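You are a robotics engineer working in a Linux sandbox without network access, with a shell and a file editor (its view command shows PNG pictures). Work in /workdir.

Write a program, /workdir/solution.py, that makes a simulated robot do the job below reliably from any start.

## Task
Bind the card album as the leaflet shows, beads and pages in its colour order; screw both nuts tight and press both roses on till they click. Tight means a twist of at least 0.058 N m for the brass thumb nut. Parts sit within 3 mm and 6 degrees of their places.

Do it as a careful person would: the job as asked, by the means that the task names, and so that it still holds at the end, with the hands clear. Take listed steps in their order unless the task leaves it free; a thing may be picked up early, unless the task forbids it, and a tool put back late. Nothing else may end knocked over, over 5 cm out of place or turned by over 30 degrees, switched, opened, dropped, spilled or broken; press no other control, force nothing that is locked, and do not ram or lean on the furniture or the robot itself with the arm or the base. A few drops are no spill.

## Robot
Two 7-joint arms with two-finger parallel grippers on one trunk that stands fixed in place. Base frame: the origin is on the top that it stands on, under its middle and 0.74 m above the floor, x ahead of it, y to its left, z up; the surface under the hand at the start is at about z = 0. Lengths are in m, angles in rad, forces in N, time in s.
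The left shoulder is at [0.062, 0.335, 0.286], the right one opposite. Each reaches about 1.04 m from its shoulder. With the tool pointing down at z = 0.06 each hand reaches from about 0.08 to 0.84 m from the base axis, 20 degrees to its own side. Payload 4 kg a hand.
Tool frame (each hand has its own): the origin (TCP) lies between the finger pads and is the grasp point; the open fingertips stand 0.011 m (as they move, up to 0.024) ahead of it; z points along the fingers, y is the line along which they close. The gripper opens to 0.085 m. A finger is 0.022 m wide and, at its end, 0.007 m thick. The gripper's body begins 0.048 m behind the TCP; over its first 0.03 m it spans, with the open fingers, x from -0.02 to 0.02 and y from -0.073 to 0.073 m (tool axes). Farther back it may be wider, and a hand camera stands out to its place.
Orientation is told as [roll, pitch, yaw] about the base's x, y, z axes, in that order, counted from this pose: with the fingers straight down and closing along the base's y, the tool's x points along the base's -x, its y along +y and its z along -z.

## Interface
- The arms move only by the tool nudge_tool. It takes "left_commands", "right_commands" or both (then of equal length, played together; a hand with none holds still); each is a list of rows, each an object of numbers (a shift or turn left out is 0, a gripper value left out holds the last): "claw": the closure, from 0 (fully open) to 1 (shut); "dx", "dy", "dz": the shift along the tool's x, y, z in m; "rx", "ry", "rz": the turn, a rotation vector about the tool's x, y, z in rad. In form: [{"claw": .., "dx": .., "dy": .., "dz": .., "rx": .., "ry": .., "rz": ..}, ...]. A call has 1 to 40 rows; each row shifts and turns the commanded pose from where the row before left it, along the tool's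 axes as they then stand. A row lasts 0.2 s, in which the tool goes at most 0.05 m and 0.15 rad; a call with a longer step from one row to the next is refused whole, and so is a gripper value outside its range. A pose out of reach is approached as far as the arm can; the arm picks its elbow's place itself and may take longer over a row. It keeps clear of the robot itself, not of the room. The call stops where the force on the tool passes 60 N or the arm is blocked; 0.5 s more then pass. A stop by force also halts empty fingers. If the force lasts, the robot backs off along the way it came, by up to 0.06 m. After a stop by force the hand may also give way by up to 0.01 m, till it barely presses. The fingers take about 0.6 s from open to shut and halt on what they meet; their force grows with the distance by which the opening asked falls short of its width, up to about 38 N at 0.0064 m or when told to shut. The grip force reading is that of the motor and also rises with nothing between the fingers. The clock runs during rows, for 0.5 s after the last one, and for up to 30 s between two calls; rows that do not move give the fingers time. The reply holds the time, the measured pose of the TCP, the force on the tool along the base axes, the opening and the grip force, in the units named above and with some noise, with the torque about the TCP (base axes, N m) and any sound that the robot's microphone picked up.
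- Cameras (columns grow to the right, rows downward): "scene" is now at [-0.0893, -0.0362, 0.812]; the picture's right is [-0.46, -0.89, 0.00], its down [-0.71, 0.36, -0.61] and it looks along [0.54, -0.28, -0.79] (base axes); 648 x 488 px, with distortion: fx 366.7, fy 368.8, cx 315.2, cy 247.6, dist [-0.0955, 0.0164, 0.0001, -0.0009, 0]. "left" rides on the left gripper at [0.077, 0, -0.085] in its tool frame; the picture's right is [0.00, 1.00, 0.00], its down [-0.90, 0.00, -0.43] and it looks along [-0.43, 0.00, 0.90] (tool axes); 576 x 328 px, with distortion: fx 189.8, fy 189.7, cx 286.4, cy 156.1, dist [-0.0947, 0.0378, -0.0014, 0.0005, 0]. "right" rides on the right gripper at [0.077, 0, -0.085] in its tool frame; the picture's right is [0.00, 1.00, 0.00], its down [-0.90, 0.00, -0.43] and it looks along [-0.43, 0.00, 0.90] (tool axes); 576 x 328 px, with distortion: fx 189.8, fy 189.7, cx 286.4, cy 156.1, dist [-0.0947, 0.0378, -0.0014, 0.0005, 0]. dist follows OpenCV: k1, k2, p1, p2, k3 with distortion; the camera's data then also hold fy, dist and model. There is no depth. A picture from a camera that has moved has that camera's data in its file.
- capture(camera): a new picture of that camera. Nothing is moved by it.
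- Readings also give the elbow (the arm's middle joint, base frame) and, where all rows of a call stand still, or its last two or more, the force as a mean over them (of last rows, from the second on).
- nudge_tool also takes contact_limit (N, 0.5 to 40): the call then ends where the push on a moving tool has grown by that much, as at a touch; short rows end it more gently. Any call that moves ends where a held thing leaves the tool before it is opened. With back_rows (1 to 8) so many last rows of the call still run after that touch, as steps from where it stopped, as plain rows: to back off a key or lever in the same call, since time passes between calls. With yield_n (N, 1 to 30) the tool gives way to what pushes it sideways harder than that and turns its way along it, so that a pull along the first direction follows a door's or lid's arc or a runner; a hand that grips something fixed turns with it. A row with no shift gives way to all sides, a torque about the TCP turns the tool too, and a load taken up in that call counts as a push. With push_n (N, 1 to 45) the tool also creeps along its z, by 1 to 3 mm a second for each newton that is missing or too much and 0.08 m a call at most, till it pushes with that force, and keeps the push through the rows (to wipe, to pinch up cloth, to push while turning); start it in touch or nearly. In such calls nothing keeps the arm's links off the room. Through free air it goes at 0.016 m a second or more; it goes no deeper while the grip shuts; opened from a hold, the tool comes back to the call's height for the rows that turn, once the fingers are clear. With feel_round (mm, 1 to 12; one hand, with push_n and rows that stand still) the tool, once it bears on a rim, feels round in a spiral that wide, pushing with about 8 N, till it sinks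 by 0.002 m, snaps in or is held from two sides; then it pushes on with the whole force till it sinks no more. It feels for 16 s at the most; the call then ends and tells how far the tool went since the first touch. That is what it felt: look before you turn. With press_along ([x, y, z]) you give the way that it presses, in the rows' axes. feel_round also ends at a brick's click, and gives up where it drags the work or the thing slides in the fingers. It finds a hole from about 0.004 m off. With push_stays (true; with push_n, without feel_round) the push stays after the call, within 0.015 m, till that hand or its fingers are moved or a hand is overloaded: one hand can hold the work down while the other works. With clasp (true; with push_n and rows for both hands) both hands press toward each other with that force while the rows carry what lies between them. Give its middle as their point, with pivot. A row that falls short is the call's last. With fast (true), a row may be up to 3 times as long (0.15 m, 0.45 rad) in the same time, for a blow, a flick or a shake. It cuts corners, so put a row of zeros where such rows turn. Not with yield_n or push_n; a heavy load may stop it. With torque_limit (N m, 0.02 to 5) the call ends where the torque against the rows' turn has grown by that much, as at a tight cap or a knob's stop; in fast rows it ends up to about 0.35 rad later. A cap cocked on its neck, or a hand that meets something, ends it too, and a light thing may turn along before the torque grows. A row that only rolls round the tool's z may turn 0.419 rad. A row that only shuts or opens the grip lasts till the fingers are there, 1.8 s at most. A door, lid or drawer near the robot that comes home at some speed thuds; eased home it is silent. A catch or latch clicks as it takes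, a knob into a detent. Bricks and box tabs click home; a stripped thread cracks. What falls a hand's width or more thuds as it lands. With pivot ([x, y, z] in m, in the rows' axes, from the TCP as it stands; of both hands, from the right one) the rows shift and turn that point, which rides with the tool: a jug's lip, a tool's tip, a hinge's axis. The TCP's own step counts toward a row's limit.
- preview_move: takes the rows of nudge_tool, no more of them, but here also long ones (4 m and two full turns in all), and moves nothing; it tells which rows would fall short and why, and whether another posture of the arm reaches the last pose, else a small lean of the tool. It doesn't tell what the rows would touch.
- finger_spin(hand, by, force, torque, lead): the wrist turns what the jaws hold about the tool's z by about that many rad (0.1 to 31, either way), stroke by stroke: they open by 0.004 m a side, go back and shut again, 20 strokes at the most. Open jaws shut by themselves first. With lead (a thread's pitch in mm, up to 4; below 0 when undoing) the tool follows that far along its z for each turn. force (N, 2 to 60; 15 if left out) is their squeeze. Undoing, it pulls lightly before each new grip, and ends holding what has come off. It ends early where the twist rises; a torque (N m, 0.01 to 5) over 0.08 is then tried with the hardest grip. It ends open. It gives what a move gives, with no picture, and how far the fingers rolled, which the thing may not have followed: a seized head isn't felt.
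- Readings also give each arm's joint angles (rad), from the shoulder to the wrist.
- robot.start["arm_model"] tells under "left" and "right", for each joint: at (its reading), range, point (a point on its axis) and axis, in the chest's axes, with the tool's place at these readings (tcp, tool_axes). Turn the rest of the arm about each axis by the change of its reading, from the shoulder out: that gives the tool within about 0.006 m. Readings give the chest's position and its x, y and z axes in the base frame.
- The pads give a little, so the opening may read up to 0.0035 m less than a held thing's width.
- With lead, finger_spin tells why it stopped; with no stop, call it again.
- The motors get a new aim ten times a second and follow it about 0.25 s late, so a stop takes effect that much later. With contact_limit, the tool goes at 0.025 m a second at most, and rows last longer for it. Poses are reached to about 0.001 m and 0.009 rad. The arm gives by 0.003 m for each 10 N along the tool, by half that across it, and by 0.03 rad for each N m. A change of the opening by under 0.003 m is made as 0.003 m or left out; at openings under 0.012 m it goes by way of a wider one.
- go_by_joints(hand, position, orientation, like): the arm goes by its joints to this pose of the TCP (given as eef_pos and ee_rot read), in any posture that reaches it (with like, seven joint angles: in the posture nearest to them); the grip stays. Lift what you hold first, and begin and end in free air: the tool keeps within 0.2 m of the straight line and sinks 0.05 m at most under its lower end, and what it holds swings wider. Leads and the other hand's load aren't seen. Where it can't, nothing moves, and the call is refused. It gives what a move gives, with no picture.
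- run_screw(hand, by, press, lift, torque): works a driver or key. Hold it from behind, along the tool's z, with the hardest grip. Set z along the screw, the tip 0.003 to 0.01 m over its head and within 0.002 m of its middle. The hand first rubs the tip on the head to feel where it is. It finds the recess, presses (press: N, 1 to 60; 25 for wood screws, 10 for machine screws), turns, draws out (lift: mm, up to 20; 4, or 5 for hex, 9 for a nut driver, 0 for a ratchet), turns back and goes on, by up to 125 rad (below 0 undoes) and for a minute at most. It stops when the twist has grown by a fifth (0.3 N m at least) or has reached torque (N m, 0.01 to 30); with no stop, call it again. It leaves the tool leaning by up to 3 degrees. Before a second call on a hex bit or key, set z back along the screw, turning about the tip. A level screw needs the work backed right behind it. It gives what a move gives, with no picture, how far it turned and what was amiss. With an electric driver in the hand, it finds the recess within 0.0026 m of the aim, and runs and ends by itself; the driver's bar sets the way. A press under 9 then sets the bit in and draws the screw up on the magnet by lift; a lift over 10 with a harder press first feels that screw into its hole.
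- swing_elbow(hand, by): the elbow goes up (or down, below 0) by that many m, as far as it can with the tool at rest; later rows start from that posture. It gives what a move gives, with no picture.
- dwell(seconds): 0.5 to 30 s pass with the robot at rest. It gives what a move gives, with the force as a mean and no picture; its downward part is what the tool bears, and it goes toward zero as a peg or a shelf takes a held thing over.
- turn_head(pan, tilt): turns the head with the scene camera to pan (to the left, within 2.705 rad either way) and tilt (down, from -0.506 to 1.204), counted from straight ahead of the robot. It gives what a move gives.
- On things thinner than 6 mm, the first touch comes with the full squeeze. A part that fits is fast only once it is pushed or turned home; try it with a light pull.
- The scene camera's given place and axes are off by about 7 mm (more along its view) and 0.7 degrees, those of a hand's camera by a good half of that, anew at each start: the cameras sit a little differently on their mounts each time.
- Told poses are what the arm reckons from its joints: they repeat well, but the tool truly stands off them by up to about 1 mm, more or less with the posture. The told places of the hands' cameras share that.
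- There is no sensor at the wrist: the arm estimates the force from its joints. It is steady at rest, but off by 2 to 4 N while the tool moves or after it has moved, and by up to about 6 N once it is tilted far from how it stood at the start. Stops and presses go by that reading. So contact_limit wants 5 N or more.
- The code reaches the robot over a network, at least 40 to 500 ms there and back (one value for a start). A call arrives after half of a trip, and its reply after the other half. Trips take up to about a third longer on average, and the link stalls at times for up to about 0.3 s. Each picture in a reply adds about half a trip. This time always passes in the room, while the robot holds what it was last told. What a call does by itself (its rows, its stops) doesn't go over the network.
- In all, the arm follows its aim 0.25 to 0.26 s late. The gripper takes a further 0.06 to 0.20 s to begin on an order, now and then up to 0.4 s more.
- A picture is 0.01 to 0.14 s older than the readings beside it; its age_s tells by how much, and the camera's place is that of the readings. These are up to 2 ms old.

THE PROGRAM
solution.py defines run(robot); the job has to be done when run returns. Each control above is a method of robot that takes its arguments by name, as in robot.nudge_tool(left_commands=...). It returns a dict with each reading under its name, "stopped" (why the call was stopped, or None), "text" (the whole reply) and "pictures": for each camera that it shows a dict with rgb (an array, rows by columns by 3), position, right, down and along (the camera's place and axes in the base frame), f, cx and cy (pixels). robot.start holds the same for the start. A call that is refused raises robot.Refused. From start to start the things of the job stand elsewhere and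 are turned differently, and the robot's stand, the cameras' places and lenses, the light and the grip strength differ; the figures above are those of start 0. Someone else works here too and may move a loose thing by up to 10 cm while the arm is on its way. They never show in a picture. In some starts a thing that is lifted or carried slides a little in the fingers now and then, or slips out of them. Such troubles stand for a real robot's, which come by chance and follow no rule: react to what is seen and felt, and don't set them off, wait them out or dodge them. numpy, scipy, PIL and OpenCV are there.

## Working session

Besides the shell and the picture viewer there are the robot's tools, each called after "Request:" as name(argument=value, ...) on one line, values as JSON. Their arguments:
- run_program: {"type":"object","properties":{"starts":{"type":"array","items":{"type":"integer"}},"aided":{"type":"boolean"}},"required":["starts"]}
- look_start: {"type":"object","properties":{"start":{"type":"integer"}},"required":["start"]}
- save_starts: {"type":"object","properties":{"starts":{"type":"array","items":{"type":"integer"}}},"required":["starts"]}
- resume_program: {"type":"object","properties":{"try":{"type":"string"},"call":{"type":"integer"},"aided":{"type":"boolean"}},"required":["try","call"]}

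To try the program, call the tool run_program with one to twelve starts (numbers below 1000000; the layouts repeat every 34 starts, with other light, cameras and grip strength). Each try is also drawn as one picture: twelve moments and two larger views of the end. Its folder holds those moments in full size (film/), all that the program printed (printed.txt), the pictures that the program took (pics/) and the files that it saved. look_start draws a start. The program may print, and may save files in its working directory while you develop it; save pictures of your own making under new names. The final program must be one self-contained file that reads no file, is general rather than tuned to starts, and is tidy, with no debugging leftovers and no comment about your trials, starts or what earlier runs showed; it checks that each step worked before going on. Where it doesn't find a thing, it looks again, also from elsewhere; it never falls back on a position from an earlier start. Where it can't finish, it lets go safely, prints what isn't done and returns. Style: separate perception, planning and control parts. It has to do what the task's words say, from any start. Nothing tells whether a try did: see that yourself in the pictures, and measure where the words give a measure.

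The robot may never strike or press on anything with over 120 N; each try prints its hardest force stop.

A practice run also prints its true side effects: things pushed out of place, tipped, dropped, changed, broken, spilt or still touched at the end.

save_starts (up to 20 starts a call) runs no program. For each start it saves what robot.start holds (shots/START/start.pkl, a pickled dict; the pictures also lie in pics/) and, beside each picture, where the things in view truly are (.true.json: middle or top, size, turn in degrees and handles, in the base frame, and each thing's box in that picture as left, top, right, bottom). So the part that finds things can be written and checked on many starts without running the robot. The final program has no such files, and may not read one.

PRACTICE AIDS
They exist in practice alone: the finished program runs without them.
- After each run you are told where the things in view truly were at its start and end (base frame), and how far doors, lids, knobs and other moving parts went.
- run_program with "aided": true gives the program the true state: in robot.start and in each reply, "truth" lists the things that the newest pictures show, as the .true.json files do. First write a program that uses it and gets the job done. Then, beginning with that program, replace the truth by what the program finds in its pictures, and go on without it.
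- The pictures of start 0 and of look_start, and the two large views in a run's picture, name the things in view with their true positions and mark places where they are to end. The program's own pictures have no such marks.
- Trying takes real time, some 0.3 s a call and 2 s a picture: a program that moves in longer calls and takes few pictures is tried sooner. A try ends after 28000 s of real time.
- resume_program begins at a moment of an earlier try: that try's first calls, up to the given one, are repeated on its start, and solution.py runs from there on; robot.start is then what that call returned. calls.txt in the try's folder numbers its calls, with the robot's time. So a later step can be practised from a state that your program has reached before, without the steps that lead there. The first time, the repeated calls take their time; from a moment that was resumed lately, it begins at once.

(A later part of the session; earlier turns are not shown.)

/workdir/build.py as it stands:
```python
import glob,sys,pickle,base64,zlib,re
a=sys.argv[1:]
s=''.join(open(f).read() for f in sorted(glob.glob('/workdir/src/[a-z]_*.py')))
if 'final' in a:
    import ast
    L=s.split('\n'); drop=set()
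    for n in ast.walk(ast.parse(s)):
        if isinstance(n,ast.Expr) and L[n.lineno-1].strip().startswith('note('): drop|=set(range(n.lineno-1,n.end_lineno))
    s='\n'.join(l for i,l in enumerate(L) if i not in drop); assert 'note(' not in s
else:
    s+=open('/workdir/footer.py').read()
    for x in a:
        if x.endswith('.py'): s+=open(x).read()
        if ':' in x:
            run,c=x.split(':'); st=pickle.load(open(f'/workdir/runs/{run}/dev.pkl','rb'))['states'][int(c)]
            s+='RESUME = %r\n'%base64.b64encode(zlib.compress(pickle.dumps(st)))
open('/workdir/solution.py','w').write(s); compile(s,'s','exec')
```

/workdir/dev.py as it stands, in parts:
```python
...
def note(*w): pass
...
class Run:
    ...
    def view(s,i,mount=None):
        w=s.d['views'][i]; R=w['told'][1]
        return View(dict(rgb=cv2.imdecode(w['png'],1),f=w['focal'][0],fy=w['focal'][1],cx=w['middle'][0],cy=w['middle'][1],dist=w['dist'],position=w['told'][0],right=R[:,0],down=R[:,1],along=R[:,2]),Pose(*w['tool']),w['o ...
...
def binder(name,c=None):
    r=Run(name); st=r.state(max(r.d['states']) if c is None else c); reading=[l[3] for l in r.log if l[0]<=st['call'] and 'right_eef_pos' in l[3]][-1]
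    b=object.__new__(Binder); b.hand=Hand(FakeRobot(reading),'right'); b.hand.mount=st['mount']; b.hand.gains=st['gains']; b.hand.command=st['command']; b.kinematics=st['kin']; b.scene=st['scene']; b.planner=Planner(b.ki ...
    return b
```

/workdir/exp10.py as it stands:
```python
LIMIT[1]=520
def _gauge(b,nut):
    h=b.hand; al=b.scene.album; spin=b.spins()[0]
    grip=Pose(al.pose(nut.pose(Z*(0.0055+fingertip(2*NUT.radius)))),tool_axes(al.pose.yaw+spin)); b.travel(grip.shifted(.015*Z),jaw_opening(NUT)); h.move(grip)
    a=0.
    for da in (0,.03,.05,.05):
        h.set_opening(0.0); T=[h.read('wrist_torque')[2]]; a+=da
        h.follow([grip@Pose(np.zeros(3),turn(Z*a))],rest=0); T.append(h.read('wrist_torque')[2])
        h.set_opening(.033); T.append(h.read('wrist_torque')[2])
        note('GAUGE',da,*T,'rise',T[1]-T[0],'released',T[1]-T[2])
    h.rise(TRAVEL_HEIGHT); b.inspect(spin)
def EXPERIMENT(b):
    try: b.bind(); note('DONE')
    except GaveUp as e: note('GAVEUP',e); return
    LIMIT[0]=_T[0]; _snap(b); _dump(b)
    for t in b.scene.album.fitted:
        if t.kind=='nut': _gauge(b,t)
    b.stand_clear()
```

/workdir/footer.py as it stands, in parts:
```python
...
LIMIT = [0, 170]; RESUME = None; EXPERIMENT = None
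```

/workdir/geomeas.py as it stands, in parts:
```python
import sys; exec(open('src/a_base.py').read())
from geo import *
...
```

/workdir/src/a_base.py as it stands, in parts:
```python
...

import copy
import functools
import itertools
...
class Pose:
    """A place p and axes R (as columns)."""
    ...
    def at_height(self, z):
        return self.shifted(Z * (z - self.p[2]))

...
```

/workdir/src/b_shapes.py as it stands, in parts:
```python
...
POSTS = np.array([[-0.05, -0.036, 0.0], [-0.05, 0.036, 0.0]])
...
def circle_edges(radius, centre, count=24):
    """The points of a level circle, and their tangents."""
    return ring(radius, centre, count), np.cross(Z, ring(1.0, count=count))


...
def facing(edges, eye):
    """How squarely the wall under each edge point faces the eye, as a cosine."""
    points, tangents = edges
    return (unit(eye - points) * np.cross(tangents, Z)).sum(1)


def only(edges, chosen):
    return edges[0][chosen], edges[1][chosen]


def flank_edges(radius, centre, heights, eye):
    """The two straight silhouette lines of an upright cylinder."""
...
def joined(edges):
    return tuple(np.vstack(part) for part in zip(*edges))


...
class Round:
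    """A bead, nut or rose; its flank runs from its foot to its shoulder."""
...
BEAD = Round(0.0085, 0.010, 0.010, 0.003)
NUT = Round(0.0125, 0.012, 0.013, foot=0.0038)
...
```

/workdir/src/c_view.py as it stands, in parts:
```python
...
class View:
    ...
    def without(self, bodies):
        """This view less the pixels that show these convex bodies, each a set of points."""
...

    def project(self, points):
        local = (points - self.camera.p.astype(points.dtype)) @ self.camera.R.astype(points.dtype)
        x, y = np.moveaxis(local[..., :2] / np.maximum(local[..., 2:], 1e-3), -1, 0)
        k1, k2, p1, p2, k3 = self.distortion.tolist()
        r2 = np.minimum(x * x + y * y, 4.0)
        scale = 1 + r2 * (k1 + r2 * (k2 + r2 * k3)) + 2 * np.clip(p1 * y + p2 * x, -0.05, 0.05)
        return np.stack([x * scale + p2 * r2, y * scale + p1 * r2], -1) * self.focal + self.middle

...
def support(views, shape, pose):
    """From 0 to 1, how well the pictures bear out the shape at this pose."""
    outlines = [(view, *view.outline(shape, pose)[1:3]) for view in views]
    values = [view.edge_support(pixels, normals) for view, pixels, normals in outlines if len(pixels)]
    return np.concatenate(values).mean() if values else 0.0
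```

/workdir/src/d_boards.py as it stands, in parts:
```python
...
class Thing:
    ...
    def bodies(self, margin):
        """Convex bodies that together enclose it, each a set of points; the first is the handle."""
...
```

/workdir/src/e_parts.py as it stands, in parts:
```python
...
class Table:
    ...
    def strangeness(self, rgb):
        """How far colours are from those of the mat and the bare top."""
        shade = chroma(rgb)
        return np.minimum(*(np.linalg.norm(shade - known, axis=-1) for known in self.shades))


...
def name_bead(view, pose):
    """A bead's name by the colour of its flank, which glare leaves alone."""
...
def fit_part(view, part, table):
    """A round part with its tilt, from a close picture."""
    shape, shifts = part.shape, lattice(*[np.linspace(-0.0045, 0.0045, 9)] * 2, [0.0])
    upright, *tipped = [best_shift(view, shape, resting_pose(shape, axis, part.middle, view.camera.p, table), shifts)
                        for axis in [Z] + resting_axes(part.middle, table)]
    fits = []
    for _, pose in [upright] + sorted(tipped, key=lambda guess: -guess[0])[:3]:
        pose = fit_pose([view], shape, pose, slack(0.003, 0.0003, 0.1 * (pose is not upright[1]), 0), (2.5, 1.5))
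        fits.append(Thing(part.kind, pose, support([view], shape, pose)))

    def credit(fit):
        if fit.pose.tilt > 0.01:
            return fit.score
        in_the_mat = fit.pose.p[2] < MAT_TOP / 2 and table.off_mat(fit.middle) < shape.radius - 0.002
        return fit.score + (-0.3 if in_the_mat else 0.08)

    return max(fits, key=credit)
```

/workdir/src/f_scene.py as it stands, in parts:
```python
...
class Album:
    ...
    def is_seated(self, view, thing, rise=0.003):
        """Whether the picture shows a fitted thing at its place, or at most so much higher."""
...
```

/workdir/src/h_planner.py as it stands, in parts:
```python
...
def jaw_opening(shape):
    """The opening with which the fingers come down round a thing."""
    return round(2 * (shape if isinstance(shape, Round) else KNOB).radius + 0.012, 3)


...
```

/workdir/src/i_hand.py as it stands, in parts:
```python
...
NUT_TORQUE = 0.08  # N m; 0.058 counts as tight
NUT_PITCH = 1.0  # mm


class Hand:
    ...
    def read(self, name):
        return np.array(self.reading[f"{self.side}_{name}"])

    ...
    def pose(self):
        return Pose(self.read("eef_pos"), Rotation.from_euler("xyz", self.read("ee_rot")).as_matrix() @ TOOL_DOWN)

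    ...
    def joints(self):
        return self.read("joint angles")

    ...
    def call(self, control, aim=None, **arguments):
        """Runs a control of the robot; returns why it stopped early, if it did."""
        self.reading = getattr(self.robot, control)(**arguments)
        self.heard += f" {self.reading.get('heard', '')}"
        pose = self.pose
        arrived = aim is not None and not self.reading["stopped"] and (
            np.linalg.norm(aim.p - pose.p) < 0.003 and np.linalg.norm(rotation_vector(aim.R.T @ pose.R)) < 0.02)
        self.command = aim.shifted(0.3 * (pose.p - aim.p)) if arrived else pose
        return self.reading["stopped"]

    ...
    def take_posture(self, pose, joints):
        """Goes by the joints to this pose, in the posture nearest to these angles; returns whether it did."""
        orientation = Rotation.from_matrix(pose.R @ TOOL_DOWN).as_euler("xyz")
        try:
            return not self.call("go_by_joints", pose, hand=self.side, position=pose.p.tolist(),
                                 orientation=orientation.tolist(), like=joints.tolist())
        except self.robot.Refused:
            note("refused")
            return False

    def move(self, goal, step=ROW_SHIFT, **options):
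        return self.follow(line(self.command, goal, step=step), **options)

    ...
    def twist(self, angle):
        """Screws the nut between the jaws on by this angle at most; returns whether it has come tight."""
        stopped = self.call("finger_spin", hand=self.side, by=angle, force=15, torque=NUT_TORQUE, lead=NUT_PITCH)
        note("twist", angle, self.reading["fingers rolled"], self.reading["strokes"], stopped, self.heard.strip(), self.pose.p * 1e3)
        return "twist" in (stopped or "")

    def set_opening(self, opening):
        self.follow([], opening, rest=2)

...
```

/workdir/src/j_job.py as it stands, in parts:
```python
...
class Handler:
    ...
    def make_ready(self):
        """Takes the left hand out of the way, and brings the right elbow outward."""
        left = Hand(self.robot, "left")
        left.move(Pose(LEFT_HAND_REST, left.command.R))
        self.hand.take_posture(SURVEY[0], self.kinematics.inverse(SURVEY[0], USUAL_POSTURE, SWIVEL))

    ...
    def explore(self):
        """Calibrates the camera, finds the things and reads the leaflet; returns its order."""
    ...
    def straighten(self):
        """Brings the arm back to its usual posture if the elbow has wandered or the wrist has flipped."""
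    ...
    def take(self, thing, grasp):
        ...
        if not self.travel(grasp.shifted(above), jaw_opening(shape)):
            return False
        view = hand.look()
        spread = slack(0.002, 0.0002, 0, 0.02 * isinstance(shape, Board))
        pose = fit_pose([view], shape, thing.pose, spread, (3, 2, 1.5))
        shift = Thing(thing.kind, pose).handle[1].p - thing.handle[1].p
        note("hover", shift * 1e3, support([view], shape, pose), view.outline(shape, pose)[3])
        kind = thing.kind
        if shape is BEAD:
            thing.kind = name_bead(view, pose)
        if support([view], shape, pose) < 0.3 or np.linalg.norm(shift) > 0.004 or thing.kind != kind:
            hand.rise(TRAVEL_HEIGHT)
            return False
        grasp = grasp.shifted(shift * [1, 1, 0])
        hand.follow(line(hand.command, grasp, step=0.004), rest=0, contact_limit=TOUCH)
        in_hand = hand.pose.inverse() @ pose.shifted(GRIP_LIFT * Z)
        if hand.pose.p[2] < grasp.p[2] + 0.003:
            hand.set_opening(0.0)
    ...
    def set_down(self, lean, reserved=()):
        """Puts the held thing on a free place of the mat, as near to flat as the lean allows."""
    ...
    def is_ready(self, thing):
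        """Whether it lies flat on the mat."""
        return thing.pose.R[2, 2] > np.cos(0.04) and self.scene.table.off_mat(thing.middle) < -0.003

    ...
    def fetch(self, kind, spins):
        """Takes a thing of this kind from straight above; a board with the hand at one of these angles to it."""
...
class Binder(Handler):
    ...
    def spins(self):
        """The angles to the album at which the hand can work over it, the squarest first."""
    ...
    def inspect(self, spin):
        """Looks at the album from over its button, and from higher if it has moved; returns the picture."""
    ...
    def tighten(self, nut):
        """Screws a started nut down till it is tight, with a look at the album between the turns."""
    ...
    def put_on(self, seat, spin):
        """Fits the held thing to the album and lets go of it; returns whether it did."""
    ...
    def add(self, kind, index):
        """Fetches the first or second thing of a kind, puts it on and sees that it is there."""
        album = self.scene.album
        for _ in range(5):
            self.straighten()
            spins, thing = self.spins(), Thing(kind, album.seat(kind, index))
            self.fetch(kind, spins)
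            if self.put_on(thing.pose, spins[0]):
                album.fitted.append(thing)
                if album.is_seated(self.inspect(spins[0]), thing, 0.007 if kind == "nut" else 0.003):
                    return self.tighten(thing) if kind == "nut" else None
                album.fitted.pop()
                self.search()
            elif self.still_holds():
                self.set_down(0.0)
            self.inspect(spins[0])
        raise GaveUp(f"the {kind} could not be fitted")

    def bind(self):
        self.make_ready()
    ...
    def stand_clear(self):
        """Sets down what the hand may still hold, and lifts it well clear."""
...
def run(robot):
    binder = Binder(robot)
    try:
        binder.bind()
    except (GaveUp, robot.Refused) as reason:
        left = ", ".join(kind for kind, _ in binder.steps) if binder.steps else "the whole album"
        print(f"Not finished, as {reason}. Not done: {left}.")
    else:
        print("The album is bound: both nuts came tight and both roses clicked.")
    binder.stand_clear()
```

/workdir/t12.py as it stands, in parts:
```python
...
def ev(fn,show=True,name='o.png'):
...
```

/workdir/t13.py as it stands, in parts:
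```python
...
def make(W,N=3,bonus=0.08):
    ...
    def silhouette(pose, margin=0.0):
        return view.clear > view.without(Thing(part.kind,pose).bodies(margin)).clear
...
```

```bash
cd /workdir && cat > t14.py <<'E'
from t13 import *
ev(make(1,3),True,'o1.png'); ev(make(2,3,.12),True); ev(make(1.5,2,.1),True,'o1.png')
E
python t14.py
```

```text
11 014_start204 83 pink bead true 0 err 0 [-2.9 13.1 -0. ] 1.68 -38
22 014_start208 58 white bead true 90 err -90 [-0.8  1.3 -3. ] 1.2 11
29 014_start211 58 white bead true 90 err -17 [-1.  -0.6  1.4] 1.51 15
33 018_start317 18 pink bead true 26 err -26 [-0.6 -1.4 -3. ] 1.53 9
57 019_start351 65 white bead true 0 err 0 [13.9 -3.7  0. ] 1.71 -38
59 019_start351 84 pink bead true 26 err -26 [-0.4 -1.6 -3. ] 1.5 9
76 019_start362 85 white bead true 0 err 17 [ 0.6  2.2 -4. ] 1.71 -4
95 020_start412 72 white bead true 90 err -57 [-0.8  0.1  1.1] 1.31 11
98 020_start412 104 pink bead true 43 err -43 [ 8.9 -9.8 -4. ] 1.68 15
118 020_start430 84 white bead true 0 err 30 [-0.3  3.  -1.8] 1.59 -3
131 020_start439 85 pink bead true 90 err -71 [-0.4  0.5 -1.1] 1.18 14
133 020_start439 99 pink bead true 90 err -90 [-0.1 -0.6 -3. ] 1.15 13
144 bad 12 tipped 28 median [0.     0.7444] p90 [3.2633 1.4808]
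11 014_start204 83 pink bead true 0 err 0 [-2.9 13.1 -0. ] 2.44 -38
22 014_start208 58 white bead true 90 err -90 [-0.8  1.3 -3. ] 1.86 11
29 014_start211 58 white bead true 90 err -17 [-1.  -0.6  1.4] 2.22 15
35 018_start324 12 pink bead true 90 err -74 [ 0.1  1.5 -1. ] 1.96 13
53 019_start342 79 pink bead true 90 err -36 [ 0.7 -0.8  1.9] 2.03 12
57 019_start351 65 white bead true 0 err 0 [13.9 -3.7  0. ] 2.51 -38
59 019_start351 84 pink bead true 26 err -26 [-0.4 -1.6 -3. ] 2.18 9
76 019_start362 85 white bead true 0 err 17 [ 0.6  2.2 -4. ] 2.51 -4
95 020_start412 72 white bead true 90 err -57 [-0.8  0.1  1.1] 1.98 11
98 020_start412 104 pink bead true 43 err -43 [ 8.9 -9.8 -4. ] 2.46 15
118 020_start430 84 white bead true 0 err 30 [-0.3  3.  -1.8] 2.39 -3
131 020_start439 85 pink bead true 90 err -71 [-0.4  0.5 -1.1] 1.88 14
144 bad 12 tipped 28 median [0.     0.7444] p90 [3.3549 1.4437]
11 014_start204 83 pink bead true 0 err 0 [-2.9 13.1 -0. ] 2.06 -38
22 014_start208 58 white bead true 90 err -90 [-0.8  1.3 -3. ] 1.53 11
29 014_start211 58 white bead true 90 err -17 [-1.  -0.6  1.4] 1.87 15
57 019_start351 65 white bead true 0 err 0 [13.9 -3.7  0. ] 2.11 -38
59 019_start351 84 pink bead true 26 err -26 [-0.4 -1.6 -3. ] 1.84 9
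76 019_start362 85 white bead true 0 err 17 [ 0.6  2.2 -4. ] 2.11 -4
95 020_start412 72 white bead true 90 err -57 [-0.8  0.1  1.1] 1.64 11
98 020_start412 104 pink bead true 43 err -43 [ 8.9 -9.8 -4. ] 2.07 15
118 020_start430 84 white bead true 0 err 30 [-0.3  3.  -1.8] 1.99 -3
131 020_start439 85 pink bead true 90 err -71 [-0.4  0.5 -1.1] 1.53 14
133 020_start439 99 pink bead true 90 err -90 [-0.1 -0.6 -3. ] 1.49 13
144 bad 11 tipped 28 median [0.    0.741] p90 [3.0395 1.4437]
```

```bash
cd /workdir && cat > t14.py <<'E'
from t13 import *
def mke(g):
  def edges(self, eye):
    edges = [flank_edges(self.radius, np.zeros(3), np.linspace(self.foot, self.shoulder, 6)[1:-1], eye)]
    grazing=g*np.linalg.norm(eye)
    for level, face_seen in ((self.shoulder, eye[2] > self.shoulder+grazing), (self.foot, eye[2] < self.foot-grazing)):
        rim = circle_edges(self.radius, level * Z, 32)
        edges.append(only(rim, face_seen | (facing(rim, eye) > 0.15)))
        if face_seen and self.bore:
            edges.append(circle_edges(self.bore, level * Z, 16))
    return joined(edges)
  return edges
for g in (.15,.25):
  Round.edges=mke(g); print(g); ev(fit_part,True,'o1.png'); ev(make(.5,3),True)
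E
python t14.py
```

```text
0.15
11 014_start204 83 pink bead true 0 err 0 [-2.9 13.1 -0. ] 0.91 -38
29 014_start211 58 white bead true 90 err -16 [-0.6 -0.6  1.4] 0.79 15
33 018_start317 18 pink bead true 26 err -26 [-0.6 -1.4 -3. ] 0.85 9
35 018_start324 12 pink bead true 90 err -15 [0.5 0.8 1.3] 0.71 13
57 019_start351 65 white bead true 0 err 0 [13.9 -3.7  0. ] 0.91 -38
59 019_start351 84 pink bead true 26 err -26 [-0.4 -1.6 -3. ] 0.82 9
98 020_start412 104 pink bead true 43 err -43 [ 8.9 -9.8 -4. ] 0.9 15
122 020_start433 75 pink bead true 26 err -26 [ 0.8  2.  -3. ] 0.75 10
131 020_start439 85 pink bead true 90 err -90 [-2.7 -3.4 -3. ] 0.49 10
133 020_start439 99 pink bead true 90 err -90 [-0.1 -0.6 -3. ] 0.48 13
134 020_start439 109 pink bead true 90 err -19 [-0.1 -9.4  1.6] 0.59 4
135 020_start439 114 pink bead true 90 err -21 [ 1.3 -8.1  1.8] 0.44 6
136 020_start439 124 pink bead true 90 err -21 [3.  1.7 1.8] 0.5 16
139 020_start441 15 pink bead true 35 err -18 [ 1.2  1.2 -2. ] 0.72 5
144 bad 14 tipped 28 median [0.    0.787] p90 [9.1876 1.7151]
11 014_start204 83 pink bead true 0 err 0 [-2.9 13.1 -0. ] 1.3 -38
22 014_start208 58 white bead true 90 err -90 [-0.8  1.3 -3. ] 0.87 11
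29 014_start211 58 white bead true 90 err -16 [-0.6 -0.6  1.4] 1.16 15
33 018_start317 18 pink bead true 26 err -26 [-0.6 -1.4 -3. ] 1.19 9
35 018_start324 12 pink bead true 90 err -15 [0.5 0.8 1.3] 1.0 13
57 019_start351 65 white bead true 0 err 0 [13.9 -3.7  0. ] 1.31 -38
59 019_start351 84 pink bead true 26 err -26 [-0.4 -1.6 -3. ] 1.16 9
76 019_start362 85 white bead true 0 err 17 [ 0.6  2.2 -4. ] 1.31 -4
98 020_start412 104 pink bead true 43 err -43 [ 8.9 -9.8 -4. ] 1.29 15
118 020_start430 84 white bead true 0 err 30 [-0.3  3.  -1.8] 1.19 -3
122 020_start433 75 pink bead true 26 err -26 [ 0.8  2.  -3. ] 1.05 10
131 020_start439 85 pink bead true 90 err -71 [-0.4  0.5 -1.1] 0.84 14
133 020_start439 99 pink bead true 90 err -90 [-0.1 -0.6 -3. ] 0.81 13
144 bad 13 tipped 28 median [0.     0.7444] p90 [3.6347 1.5003]
0.25
11 014_start204 83 pink bead true 0 err 0 [-2.9 13.1 -0. ] 0.91 -38
29 014_start211 58 white bead true 90 err -16 [-0.6 -0.6  1.4] 0.79 15
33 018_start317 18 pink bead true 26 err -26 [-0.6 -1.4 -3. ] 0.85 9
35 018_start324 12 pink bead true 90 err -15 [0.5 0.8 1.3] 0.71 13
57 019_start351 65 white bead true 0 err 0 [13.9 -3.7  0. ] 0.91 -38
59 019_start351 84 pink bead true 26 err -26 [-0.4 -1.6 -3. ] 0.82 9
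98 020_start412 104 pink bead true 43 err -43 [ 8.9 -9.8 -4. ] 0.9 15
122 020_start433 75 pink bead true 26 err -26 [ 0.8  2.  -3. ] 0.75 10
131 020_start439 85 pink bead true 90 err -90 [-2.7 -3.4 -3. ] 0.49 10
132 020_start439 94 pink bead true 90 err -17 [-3.7  1.1  1.4] 0.62 15
133 020_start439 99 pink bead true 90 err -90 [-0.1 -0.6 -3. ] 0.48 13
134 020_start439 109 pink bead true 90 err -19 [-0.1 -9.4  1.6] 0.59 4
135 020_start439 114 pink bead true 90 err -21 [ 1.3 -8.1  1.8] 0.44 6
136 020_start439 124 pink bead true 90 err -21 [3.  1.7 1.8] 0.5 16
139 020_start441 15 pink bead true 35 err -18 [ 1.2  1.2 -2. ] 0.72 5
144 bad 15 tipped 28 median [0.    0.787] p90 [9.9741 1.7358]
11 014_start204 83 pink bead true 0 err 0 [-2.9 13.1 -0. ] 1.3 -38
22 014_start208 58 white bead true 90 err -90 [-0.8  1.3 -3. ] 0.87 11
29 014_start211 58 white bead true 90 err -16 [-0.6 -0.6  1.4] 1.16 15
33 018_start317 18 pink bead true 26 err -26 [-0.6 -1.4 -3. ] 1.19 9
35 018_start324 12 pink bead true 90 err -15 [0.5 0.8 1.3] 1.0 13
57 019_start351 65 white bead true 0 err 0 [13.9 -3.7  0. ] 1.31 -38
59 019_start351 84 pink bead true 26 err -26 [-0.4 -1.6 -3. ] 1.16 9
76 019_start362 85 white bead true 0 err 17 [ 0.6  2.2 -4. ] 1.31 -4
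98 020_start412 104 pink bead true 43 err -43 [ 8.9 -9.8 -4. ] 1.29 15
118 020_start430 84 white bead true 0 err 30 [-0.3  3.  -1.8] 1.19 -3
122 020_start433 75 pink bead true 26 err -26 [ 0.8  2.  -3. ] 1.05 10
131 020_start439 85 pink bead true 90 err -71 [-0.4  0.5 -1.1] 0.84 14
133 020_start439 99 pink bead true 90 err -90 [-0.1 -0.6 -3. ] 0.81 13
144 bad 13 tipped 28 median [0.    0.787] p90 [3.6347 1.5003]
```

```bash
cd /workdir && grep -h -E "SPIN|lined|touch" runs/016_start0/notes.txt runs/016_start1/notes.txt runs/015_*/notes.txt | cut -c1-260 | head -30; cat src/g_kinematics.py | sed -n 1,85p
```

```text
c49 p13 t102 lined up [0.4553 0.036  0.5138] [-3.   0.   6.6]
c50 p13 t104 nut touch -3.086
c51 p13 t169 SPIN 17.900 {'lead': 1.0} -5.886 [ 510.5 -186.9  101.5] ['fingers rolled: 17.907', 'strokes: 6']
c53 p14 t241 SPIN 17.900 {'lead': 1.0} -6.986 [ 510.9 -185.   100.4] ['fingers rolled: 16.93', 'strokes: 6']
c55 p15 t278 SPIN 17.900 {'lead': 1.0} -7.186 [ 511.2 -183.7  100.2] ['fingers rolled: 3.316', 'strokes: 4', 'stopped: the twist at the wrist rose to the torque asked for']
c32 p11 t71 lined up [ 0.1653 -0.5413  0.0891] [-0.04  2.   -0.48]
c35 p11 t80 FEEL [-3.8, 2.7, -6.7] [-1.9 -0.9  2.9] ["right joints allow a turn about the tool's z of: [6.283, -0.873]", 'the right tool went since the first touch: [-0.0041, 0.0031, -0.006]', 'heard: snap', 'stopped in row 10 (right hand): it sank and bears a
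c50 p15 t101 lined up [-0.2525 -0.1206  0.5385] [ 3.    0.03 -1.9 ]
c53 p15 t109 FEEL [-2.8, -0.2, -7.0] [ 0.1 -0.9  2.4] ["right joints allow a turn about the tool's z of: [6.283, -0.698]", 'the right tool went since the first touch: [-0.0049, -0.0014, -0.0059]', 'heard: snap', 'stopped in row 10 (right hand): it sank and bea
c32 p11 t73 lined up [ 0.5726 -0.4081 -0.6127] [ 2.    0.03 -3.74]
c88 p17 t169 FEEL [14.6, 1.3, -6.6] [0.3 0.5 7.9] ['the right tool went since the first touch: [0.0001, 0.0008, -0.0004]'] {'stopped': None, "right joints allow a turn about the tool's z of": [6.283, -0.698], 'the right tool went since the first touch': [0.000
c32 p11 t68 lined up [ 0.2116 -0.2548  0.1273] [-1.04  1.98 -2.7 ]
c65 p12 t102 lined up [ 0.5945 -0.3834 -0.3247] [ 2.    0.03 -4.27]
c32 p11 t77 lined up [ 0.1768 -0.4675  0.5464] [-2.96 -2.05 -1.66]
c32 p11 t60 lined up [0.6452 0.117  0.6165] [ 0.      0.     -0.1511]
c33 p11 t61 nut touch -1.383
c34 p11 t126 SPIN -3.483 [ 0.002 -0.007  0.874] ['fingers rolled: 17.977', 'strokes: 6'] {'stopped': None, 'fingers rolled': 17.977, 'strokes': 6}
c32 p11 t58 lined up [ 0.4973 -0.4973 -0.3285] [-0.   1.  -1.5]
c33 p11 t60 nut touch -3.829
c34 p11 t123 SPIN -5.429 [-0.002 -0.002  0.868] ['fingers rolled: 17.977', 'strokes: 6'] {'stopped': None, 'fingers rolled': 17.977, 'strokes': 6}


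# ======================================================================================
# Planning: the arm's joints
# ======================================================================================

SWIVEL = 0.7  # how far the elbow stands outward from straight up
ROW_SHIFT, ROW_TURN = 0.045, 0.14


class Kinematics:
    def __init__(self, start, side):
        model = start["arm_model"][side]
        chest = Pose(np.array(start["chest position"]), np.array(start["chest axes"]).T)
        self.zero, self.limits = np.array(model["at"]), np.array(model["range"])
        self.points, self.axes = chest(model["point"]), unit(np.array(model["axis"]) @ chest.R.T)
        self.tool = chest @ Pose(np.array(model["tcp"]), np.array(model["tool_axes"]).T)
        self.shoulder = self.points[1]
        self.wrist_in_tool = self.tool.inverse()(self.points[5]) * Z

    def forward(self, joints):
        """The tool's pose, and each joint's place and axis."""
        R, p, places, axes = np.eye(3), np.zeros(3), [], []
        for point, axis, angle in zip(self.points, self.axes, joints - self.zero):
            places.append(R @ point + p)
            axes.append(R @ axis)
            R = R @ turn(axis * angle)
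            p = places[-1] - R @ point
        return Pose(p, R) @ self.tool, np.array(places), np.array(axes)

    def swivel(self, joints):
        places = self.forward(joints)[1]
        line = unit(places[5] - places[1])
        up, elbow = unit(Z - line[2] * line), places[3] - places[1]
        return np.arctan2(elbow @ np.cross(line, up), elbow @ up)

    def inverse(self, goal, joints, swivel=None):
        """The nearest joint angles that reach the goal, or None."""
        for _ in range(30):
            pose, places, axes = self.forward(joints)
            error = np.r_[goal.p - pose.p, 0.3 * cv2.Rodrigues(goal.R @ pose.R.T)[0][:, 0]]
            slopes = np.hstack([np.cross(axes, pose.p - places), 0.3 * axes]).T
            if swivel is not None:
                now = self.swivel(joints)
                nudged = [self.swivel(joints + nudge) for nudge in 1e-4 * np.eye(7)]
                slopes = np.vstack([slopes, 0.1 * (np.array(nudged) - now) / 1e-4])
                error = np.r_[error, 0.1 * (swivel - now)]
            if np.abs(error).max() < 5e-4:
                return joints
            step = slopes.T @ np.linalg.solve(slopes @ slopes.T + 1e-4 * np.eye(len(error)), error)
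            joints = joints + step * min(1.0, 0.4 / np.abs(step).max())
        return None

    def follow(self, poses, joints):
        """The joint angles after these poses, or None where one is out of reach or near a stop."""
        spare = np.minimum(0.1, np.abs(self.limits - joints[:, None]).min(1) - 0.03)
        for pose in poses:
            joints = self.inverse(pose, joints)
            if joints is None or np.any(np.abs(joints - self.limits.mean(1)) > np.ptp(self.limits, axis=1) / 2 - spare):
                return None
        return joints

    def reaches(self, places, axes):
        """Whether the wrist is at an easy distance with the TCP at these places and lifted from them."""
        wrist = places + axes @ self.wrist_in_tool - self.shoulder
        lifted = wrist + (TRAVEL_HEIGHT - places[..., 2:]) * Z
        near, far = np.sort([np.linalg.norm(wrist, axis=-1), np.linalg.norm(lifted, axis=-1)], axis=0)
        return (near > 0.27) & (far < 0.715) & (np.linalg.norm(wrist[..., :2], axis=-1) > 0.25)


def lean_and_yaw(axes):
    """Tool axes as a lean, given as a rotation vector, followed by a turn about the vertical."""
    lean = turn_onto(-Z, axes[:, 2])
    yaw = Pose(np.zeros(3), lean.T @ axes @ TOOL_DOWN).yaw
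    return rotation_vector(lean) @ turn(Z * yaw), yaw


def line(start, goal, extra_turns=0, step=ROW_SHIFT):
    """Poses a row apart, straight from start to goal; the yaw takes the short way plus whole turns."""
    (lean, yaw), (goal_lean, goal_yaw) = lean_and_yaw(start.R), lean_and_yaw(goal.R)
    spin = wrap(goal_yaw - yaw) + 2 * np.pi * extra_turns
    rows = max(np.linalg.norm(goal.p - start.p) / step, (abs(spin) + np.linalg.norm(goal_lean - lean)) / ROW_TURN)
    return [Pose(start.p + share * (goal.p - start.p),
                 turn(Z * (yaw + share * spin)) @ turn(lean + share * (goal_lean - lean)) @ TOOL_DOWN)
            for share in np.linspace(0, 1, int(np.ceil(rows - 1e-6)) + 1)[1:]]
```

```bash
cd /workdir && cp -r src src_020 && python - <<'E'
def sub(f,a,b):
    s=open(f).read(); assert s.count(a)==1,(f,a,s.count(a)); open(f,'w').write(s.replace(a,b))
f='src/i_hand.py'
sub(f,'''NUT_PITCH = 1.0  # mm
''','''NUT_PITCH = 1.0  # mm
LONGEST_SPIN = 5.7  # rad in one call, which keeps the calls short
''')
sub(f,'''        """Runs a control of the robot; returns why it stopped early, if it did."""
        self.reading = getattr(self.robot, control)(**arguments)
''','''        """Runs a control of the robot; returns why it stopped early or was refused, if it was."""
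        try:
            self.reading = getattr(self.robot, control)(**arguments)
        except self.robot.Refused as refusal:
            note("REFUSED", control, refusal)
            self.reading = {**self.robot.dwell(seconds=0.5), "stopped": f"refused: {refusal}"}
''')
sub(f,'''        try:
            return not self.call("go_by_joints", pose, hand=self.side, position=pose.p.tolist(),
                                 orientation=orientation.tolist(), like=joints.tolist())
        except self.robot.Refused:
            note("refused")
            return False
''','''        return not self.call("go_by_joints", pose, hand=self.side, position=pose.p.tolist(),
                             orientation=orientation.tolist(), like=joints.tolist())
''')
sub(f,'''        """Screws the nut between the jaws on by this angle at most; returns whether it has come tight."""
        stopped = self.call("finger_spin", hand=self.side, by=angle, force=15, torque=NUT_TORQUE, lead=NUT_PITCH)
        note("twist", angle, self.reading["fingers rolled"], self.reading["strokes"], stopped, self.heard.strip(), self.pose.p * 1e3)
        return "twist" in (stopped or "")
''','''        """Screws the nut between the jaws on by this angle at most, and opens; returns whether it came tight."""
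        centre, calls = self.command.p, int(np.ceil(angle / LONGEST_SPIN))
        for _ in range(calls):
            stopped = self.call("finger_spin", hand=self.side, by=angle / calls, force=15, torque=NUT_TORQUE,
                                lead=NUT_PITCH)
            note("twist", angle / calls, self.reading.get("fingers rolled"), self.reading.get("strokes"), stopped, self.heard.strip(), (self.pose.p - centre) * 1e3, self.opening)
            self.set_opening(jaw_opening(NUT))
            if stopped:
                return "twist at the wrist rose" in stopped
            self.move(Pose(centre, self.command.R).at_height(self.command.p[2]))
        return False
''')
f='src/j_job.py'
sub(f,'''        if shape is BEAD:
            thing.kind = name_bead(view, pose)''','''        if shape is BEAD and self.is_ready(thing):
            thing.kind = name_bead(view, pose)''')
sub(f,'''            try:
                self.set_down(0.0)
            except GaveUp:
                pass
''','''            with contextlib.suppress(GaveUp):
                self.set_down(0.0)
''')
sub(f,'''    binder.stand_clear()''','''    with contextlib.suppress(robot.Refused):
        binder.stand_clear()''')
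sub('src/a_base.py','import copy\n','import contextlib\nimport copy\n')
f='src/e_parts.py'
sub(f,'''    upright, *tipped = [best_shift''','''    patch = view.silhouette(part.bodies(0.006)) & (table.strangeness(view.rgb) > 0.15)

    def overlap(pose):
        own = view.silhouette(Thing(part.kind, pose).bodies(0.0))
        return (own & patch).sum() / max(1, (own | patch).sum())

    upright, *tipped = [best_shift''')
sub(f,'key=lambda guess: -guess[0])[:3]:','key=lambda guess: -guess[0] - overlap(guess[1]) / 2)[:3]:')
sub(f,'fits.append(Thing(part.kind, pose, support([view], shape, pose)))','fits.append(Thing(part.kind, pose, support([view], shape, pose) + overlap(pose) / 2))')
sub('src/c_view.py','''    def project(self, points):''','''    def silhouette(self, bodies):
        """The mask of the pixels that show these convex bodies."""
        return self.clear > self.without(bodies).clear

    def project(self, points):''')
E
grep -n "twist\b.*rose\|rose to" -r runs/019_*/notes.txt runs/016_*/notes.txt runs/020_*/notes.txt | grep "stop:" | sed 's/.*stop: //; s/\[.*//' | sort | uniq -c; grep -h "stop: finger" runs/*/notes.txt | sed 's/.*stop: //; s/\[.*//' | sort | uniq -c; python t12.py; grep -n "\.score" src/*.py
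```

```text
     30 finger_spin the twist at the wrist rose to the torque asked for 
     30 finger_spin the twist at the wrist rose to the torque asked for 
11 014_start204 83 pink bead true 0 err 0 [-2.9 13.1 -0. ] 1.3 -38
22 014_start208 58 white bead true 90 err -90 [-0.8  1.3 -3. ] 0.87 11
29 014_start211 58 white bead true 90 err -17 [-1.  -0.6  1.4] 1.16 15
33 018_start317 18 pink bead true 26 err -26 [-0.6 -1.4 -3. ] 1.19 9
57 019_start351 65 white bead true 0 err 0 [13.9 -3.7  0. ] 1.31 -38
59 019_start351 84 pink bead true 26 err -26 [-0.4 -1.6 -3. ] 1.16 9
76 019_start362 85 white bead true 0 err 17 [ 0.6  2.2 -4. ] 1.31 -4
98 020_start412 104 pink bead true 43 err -43 [ 8.9 -9.8 -4. ] 1.29 15
118 020_start430 84 white bead true 0 err 30 [-0.3  3.  -1.8] 1.19 -3
122 020_start433 75 pink bead true 26 err -26 [ 0.8  2.  -3. ] 1.05 10
131 020_start439 85 pink bead true 90 err -71 [-0.4  0.5 -1.1] 0.84 14
133 020_start439 99 pink bead true 90 err -90 [-0.1 -0.6 -3. ] 0.81 13
144 bad 12 tipped 28 median [0.     0.7444] p90 [3.6347 1.5003]
src/d_boards.py:137:    return distinct([board for board in boards if board.score > 0.62], 0.07)
src/d_boards.py:143:    for thing in sorted(things, key=lambda thing: -thing.score):
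src/d_boards.py:158:    boards = distinct([Thing(board.kind, view.camera @ pose, board.score - steepness(view, board.middle))
src/e_parts.py:198:            return fit.score
src/e_parts.py:200:        return fit.score + (-0.3 if in_the_mat else 0.08)
src/f_scene.py:108:            if twin and twin.score < 0.9 * thing.score:
src/f_scene.py:159:               key=lambda fit: fit.score)
src/j_job.py:327:        note("held", (fit.pose.p - held.pose.p) * 1e3, rotation_vector(fit.pose.R @ held.pose.R.T) * 1e3, fit.score)
src/j_job.py:328:        if fit.score > (0.6 if isinstance(held.shape, Board) else 0.25):
```

```bash
cd /workdir && sed -i 's/return "twist at the wrist rose" in stopped/return "twist" in stopped/' src/i_hand.py && cat > exp11.py <<'E'
LIMIT[1]=900
def EXPERIMENT(b):
    global LONGEST_SPIN
    b.make_ready(); b.explore(); b.straighten(); spin=b.spins()[0]; b.inspect(spin); al=b.scene.album
    b.fetch('nut',[spin]); nut=Thing('nut',Pose(POSTS[0]+Z*.068))
    LONGEST_SPIN=31
    ok=b.put_on(nut.pose,spin); note('PUT',ok); al.fitted.append(nut)
    LONGEST_SPIN=5.7
    note('SEATED',al.is_seated(b.inspect(spin),nut,0.007))
    b.tighten(nut); note('DONE'); b.stand_clear()
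E
python build.py exp11.py && python mock.py 2>&1 | tail -n 5
```

```text
GAUGE 0.03 0 0 0 rise 0 released 0
GAUGE 0.05 0 0 0 rise 0 released 0
GAUGE 0.05 0 0 0 rise 0 released 0
album True [0. 0. 0.] 0.0 1.0
[ 0.5964 -0.1375  0.22  ]
```

```bash
cd /workdir && cat mock.py | head -40; python build.py exp11.py; tail -n 12 solution.py
```

```text
from dev import *
import dev
class Mock:
    class Refused(Exception): pass
    def __init__(s,b): s.b=b; s.pose=b.hand.pose; s.j=b.hand.joints; s.w=.085; s.start=dict(b.hand.reading); s.n=0; s.floor=None
    def rd(s,**k):
        s.n+=1; return dict(right_eef_pos=s.pose.p,right_ee_rot=Rotation.from_matrix(s.pose.R@TOOL_DOWN).as_euler('xyz'),right_gripper_width=s.w,right_wrist_force=[0,0,0],right_wrist_torque=[0,0,0],**{'right_joint angles':s.j},**{'stopped':None,**k})
    def nudge_tool(s,right_commands,**o):
        for r in right_commands:
            s.pose=s.pose@Pose(np.array([r['dx'],r['dy'],r['dz']]),turn([r['rx'],r['ry'],r['rz']])); j=s.b.kinematics.inverse(s.pose,s.j); s.j=s.j if j is None else j
            if 'claw' in r: s.w=max(.085*(1-r['claw']),.025)
        return s.rd(**({'heard':'snap'} if o.get('contact_limit',0)>10 else {}))
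    def go_by_joints(s,position,orientation,like,hand): s.j=np.array(like); s.pose=s.b.kinematics.forward(s.j)[0]; return s.rd()
    def finger_spin(s,by,**k): s.w=.037; return s.rd(**{'fingers rolled':by,'strokes':1,'stopped':'the twist rose' if by<5 else None})
    def capture(s,camera):
        w=s.b.run.d['views'][97]; c=s.pose@Pose(*w['tool']).inverse()@Pose(*w['told']); R=c.R
        return dict(pictures=dict(right=dict(rgb=cv2.imdecode(w['png'],1),f=w['focal'][0],fy=w['focal'][1],cx=w['middle'][0],cy=w['middle'][1],dist=w['dist'],position=c.p,right=R[:,0],down=R[:,1],along=R[:,2])))
if __name__=='__main__':
    r=Run('014_start209'); ks=sorted(r.d['states']); b=binder('014_start209',ks[-2]); print(b.steps); m=b.hand.robot=b.robot=Mock(b)
    dev.note=lambda *w: print(*w) if len(b.steps)<2 and w[0]!='rose' else None
    def wrap_(cls,name,val):
        f=getattr(cls,name)
        def g(*a,**k): f(*a,**k); return val
        setattr(cls,name,g)
    wrap_(Album,'is_seated',True); Album.locate=lambda s,v:(v.without(s.caps()),True)[1]; Album.refine=lambda *a:0; wrap_(Album,'is_in_place',True); Binder.measure_held=lambda *a:True
    Scene.notice=lambda *a:None; Scene.notice_boards=lambda *a,**k:None; dev.fit_part=lambda v,t,tb:t; dev.fit_pose=lambda v,s,g,*a:g; dev.support=lambda *a:1.
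    [(setattr(t,'kind','rose'),setattr(t,'pose',Pose.level(.68,-.3,.006))) for t in b.scene.loose if t.kind=='white bead']
    print([(t.kind,t.middle) for t in b.scene.loose]); b.work(); print('done',m.n); LIMIT=[0,0]; src=open('exp10.py').read(); dev.LIMIT=LIMIT; exec(src,dev.__dict__); dev._gauge(b,b.scene.album.fitted[-3]); b.stand_clear(); print(m.pose.p)
    note('end; cpu', time.process_time() - t); _snap(_BS[0]); _dump(_BS[0])
LIMIT = [0, 170]; RESUME = None; EXPERIMENT = None
LIMIT[1]=900
def EXPERIMENT(b):
    global LONGEST_SPIN
    b.make_ready(); b.explore(); b.straighten(); spin=b.spins()[0]; b.inspect(spin); al=b.scene.album
    b.fetch('nut',[spin]); nut=Thing('nut',Pose(POSTS[0]+Z*.068))
    LONGEST_SPIN=31
    ok=b.put_on(nut.pose,spin); note('PUT',ok); al.fitted.append(nut)
    LONGEST_SPIN=5.7
    note('SEATED',al.is_seated(b.inspect(spin),nut,0.007))
    b.tighten(nut); note('DONE'); b.stand_clear()
```

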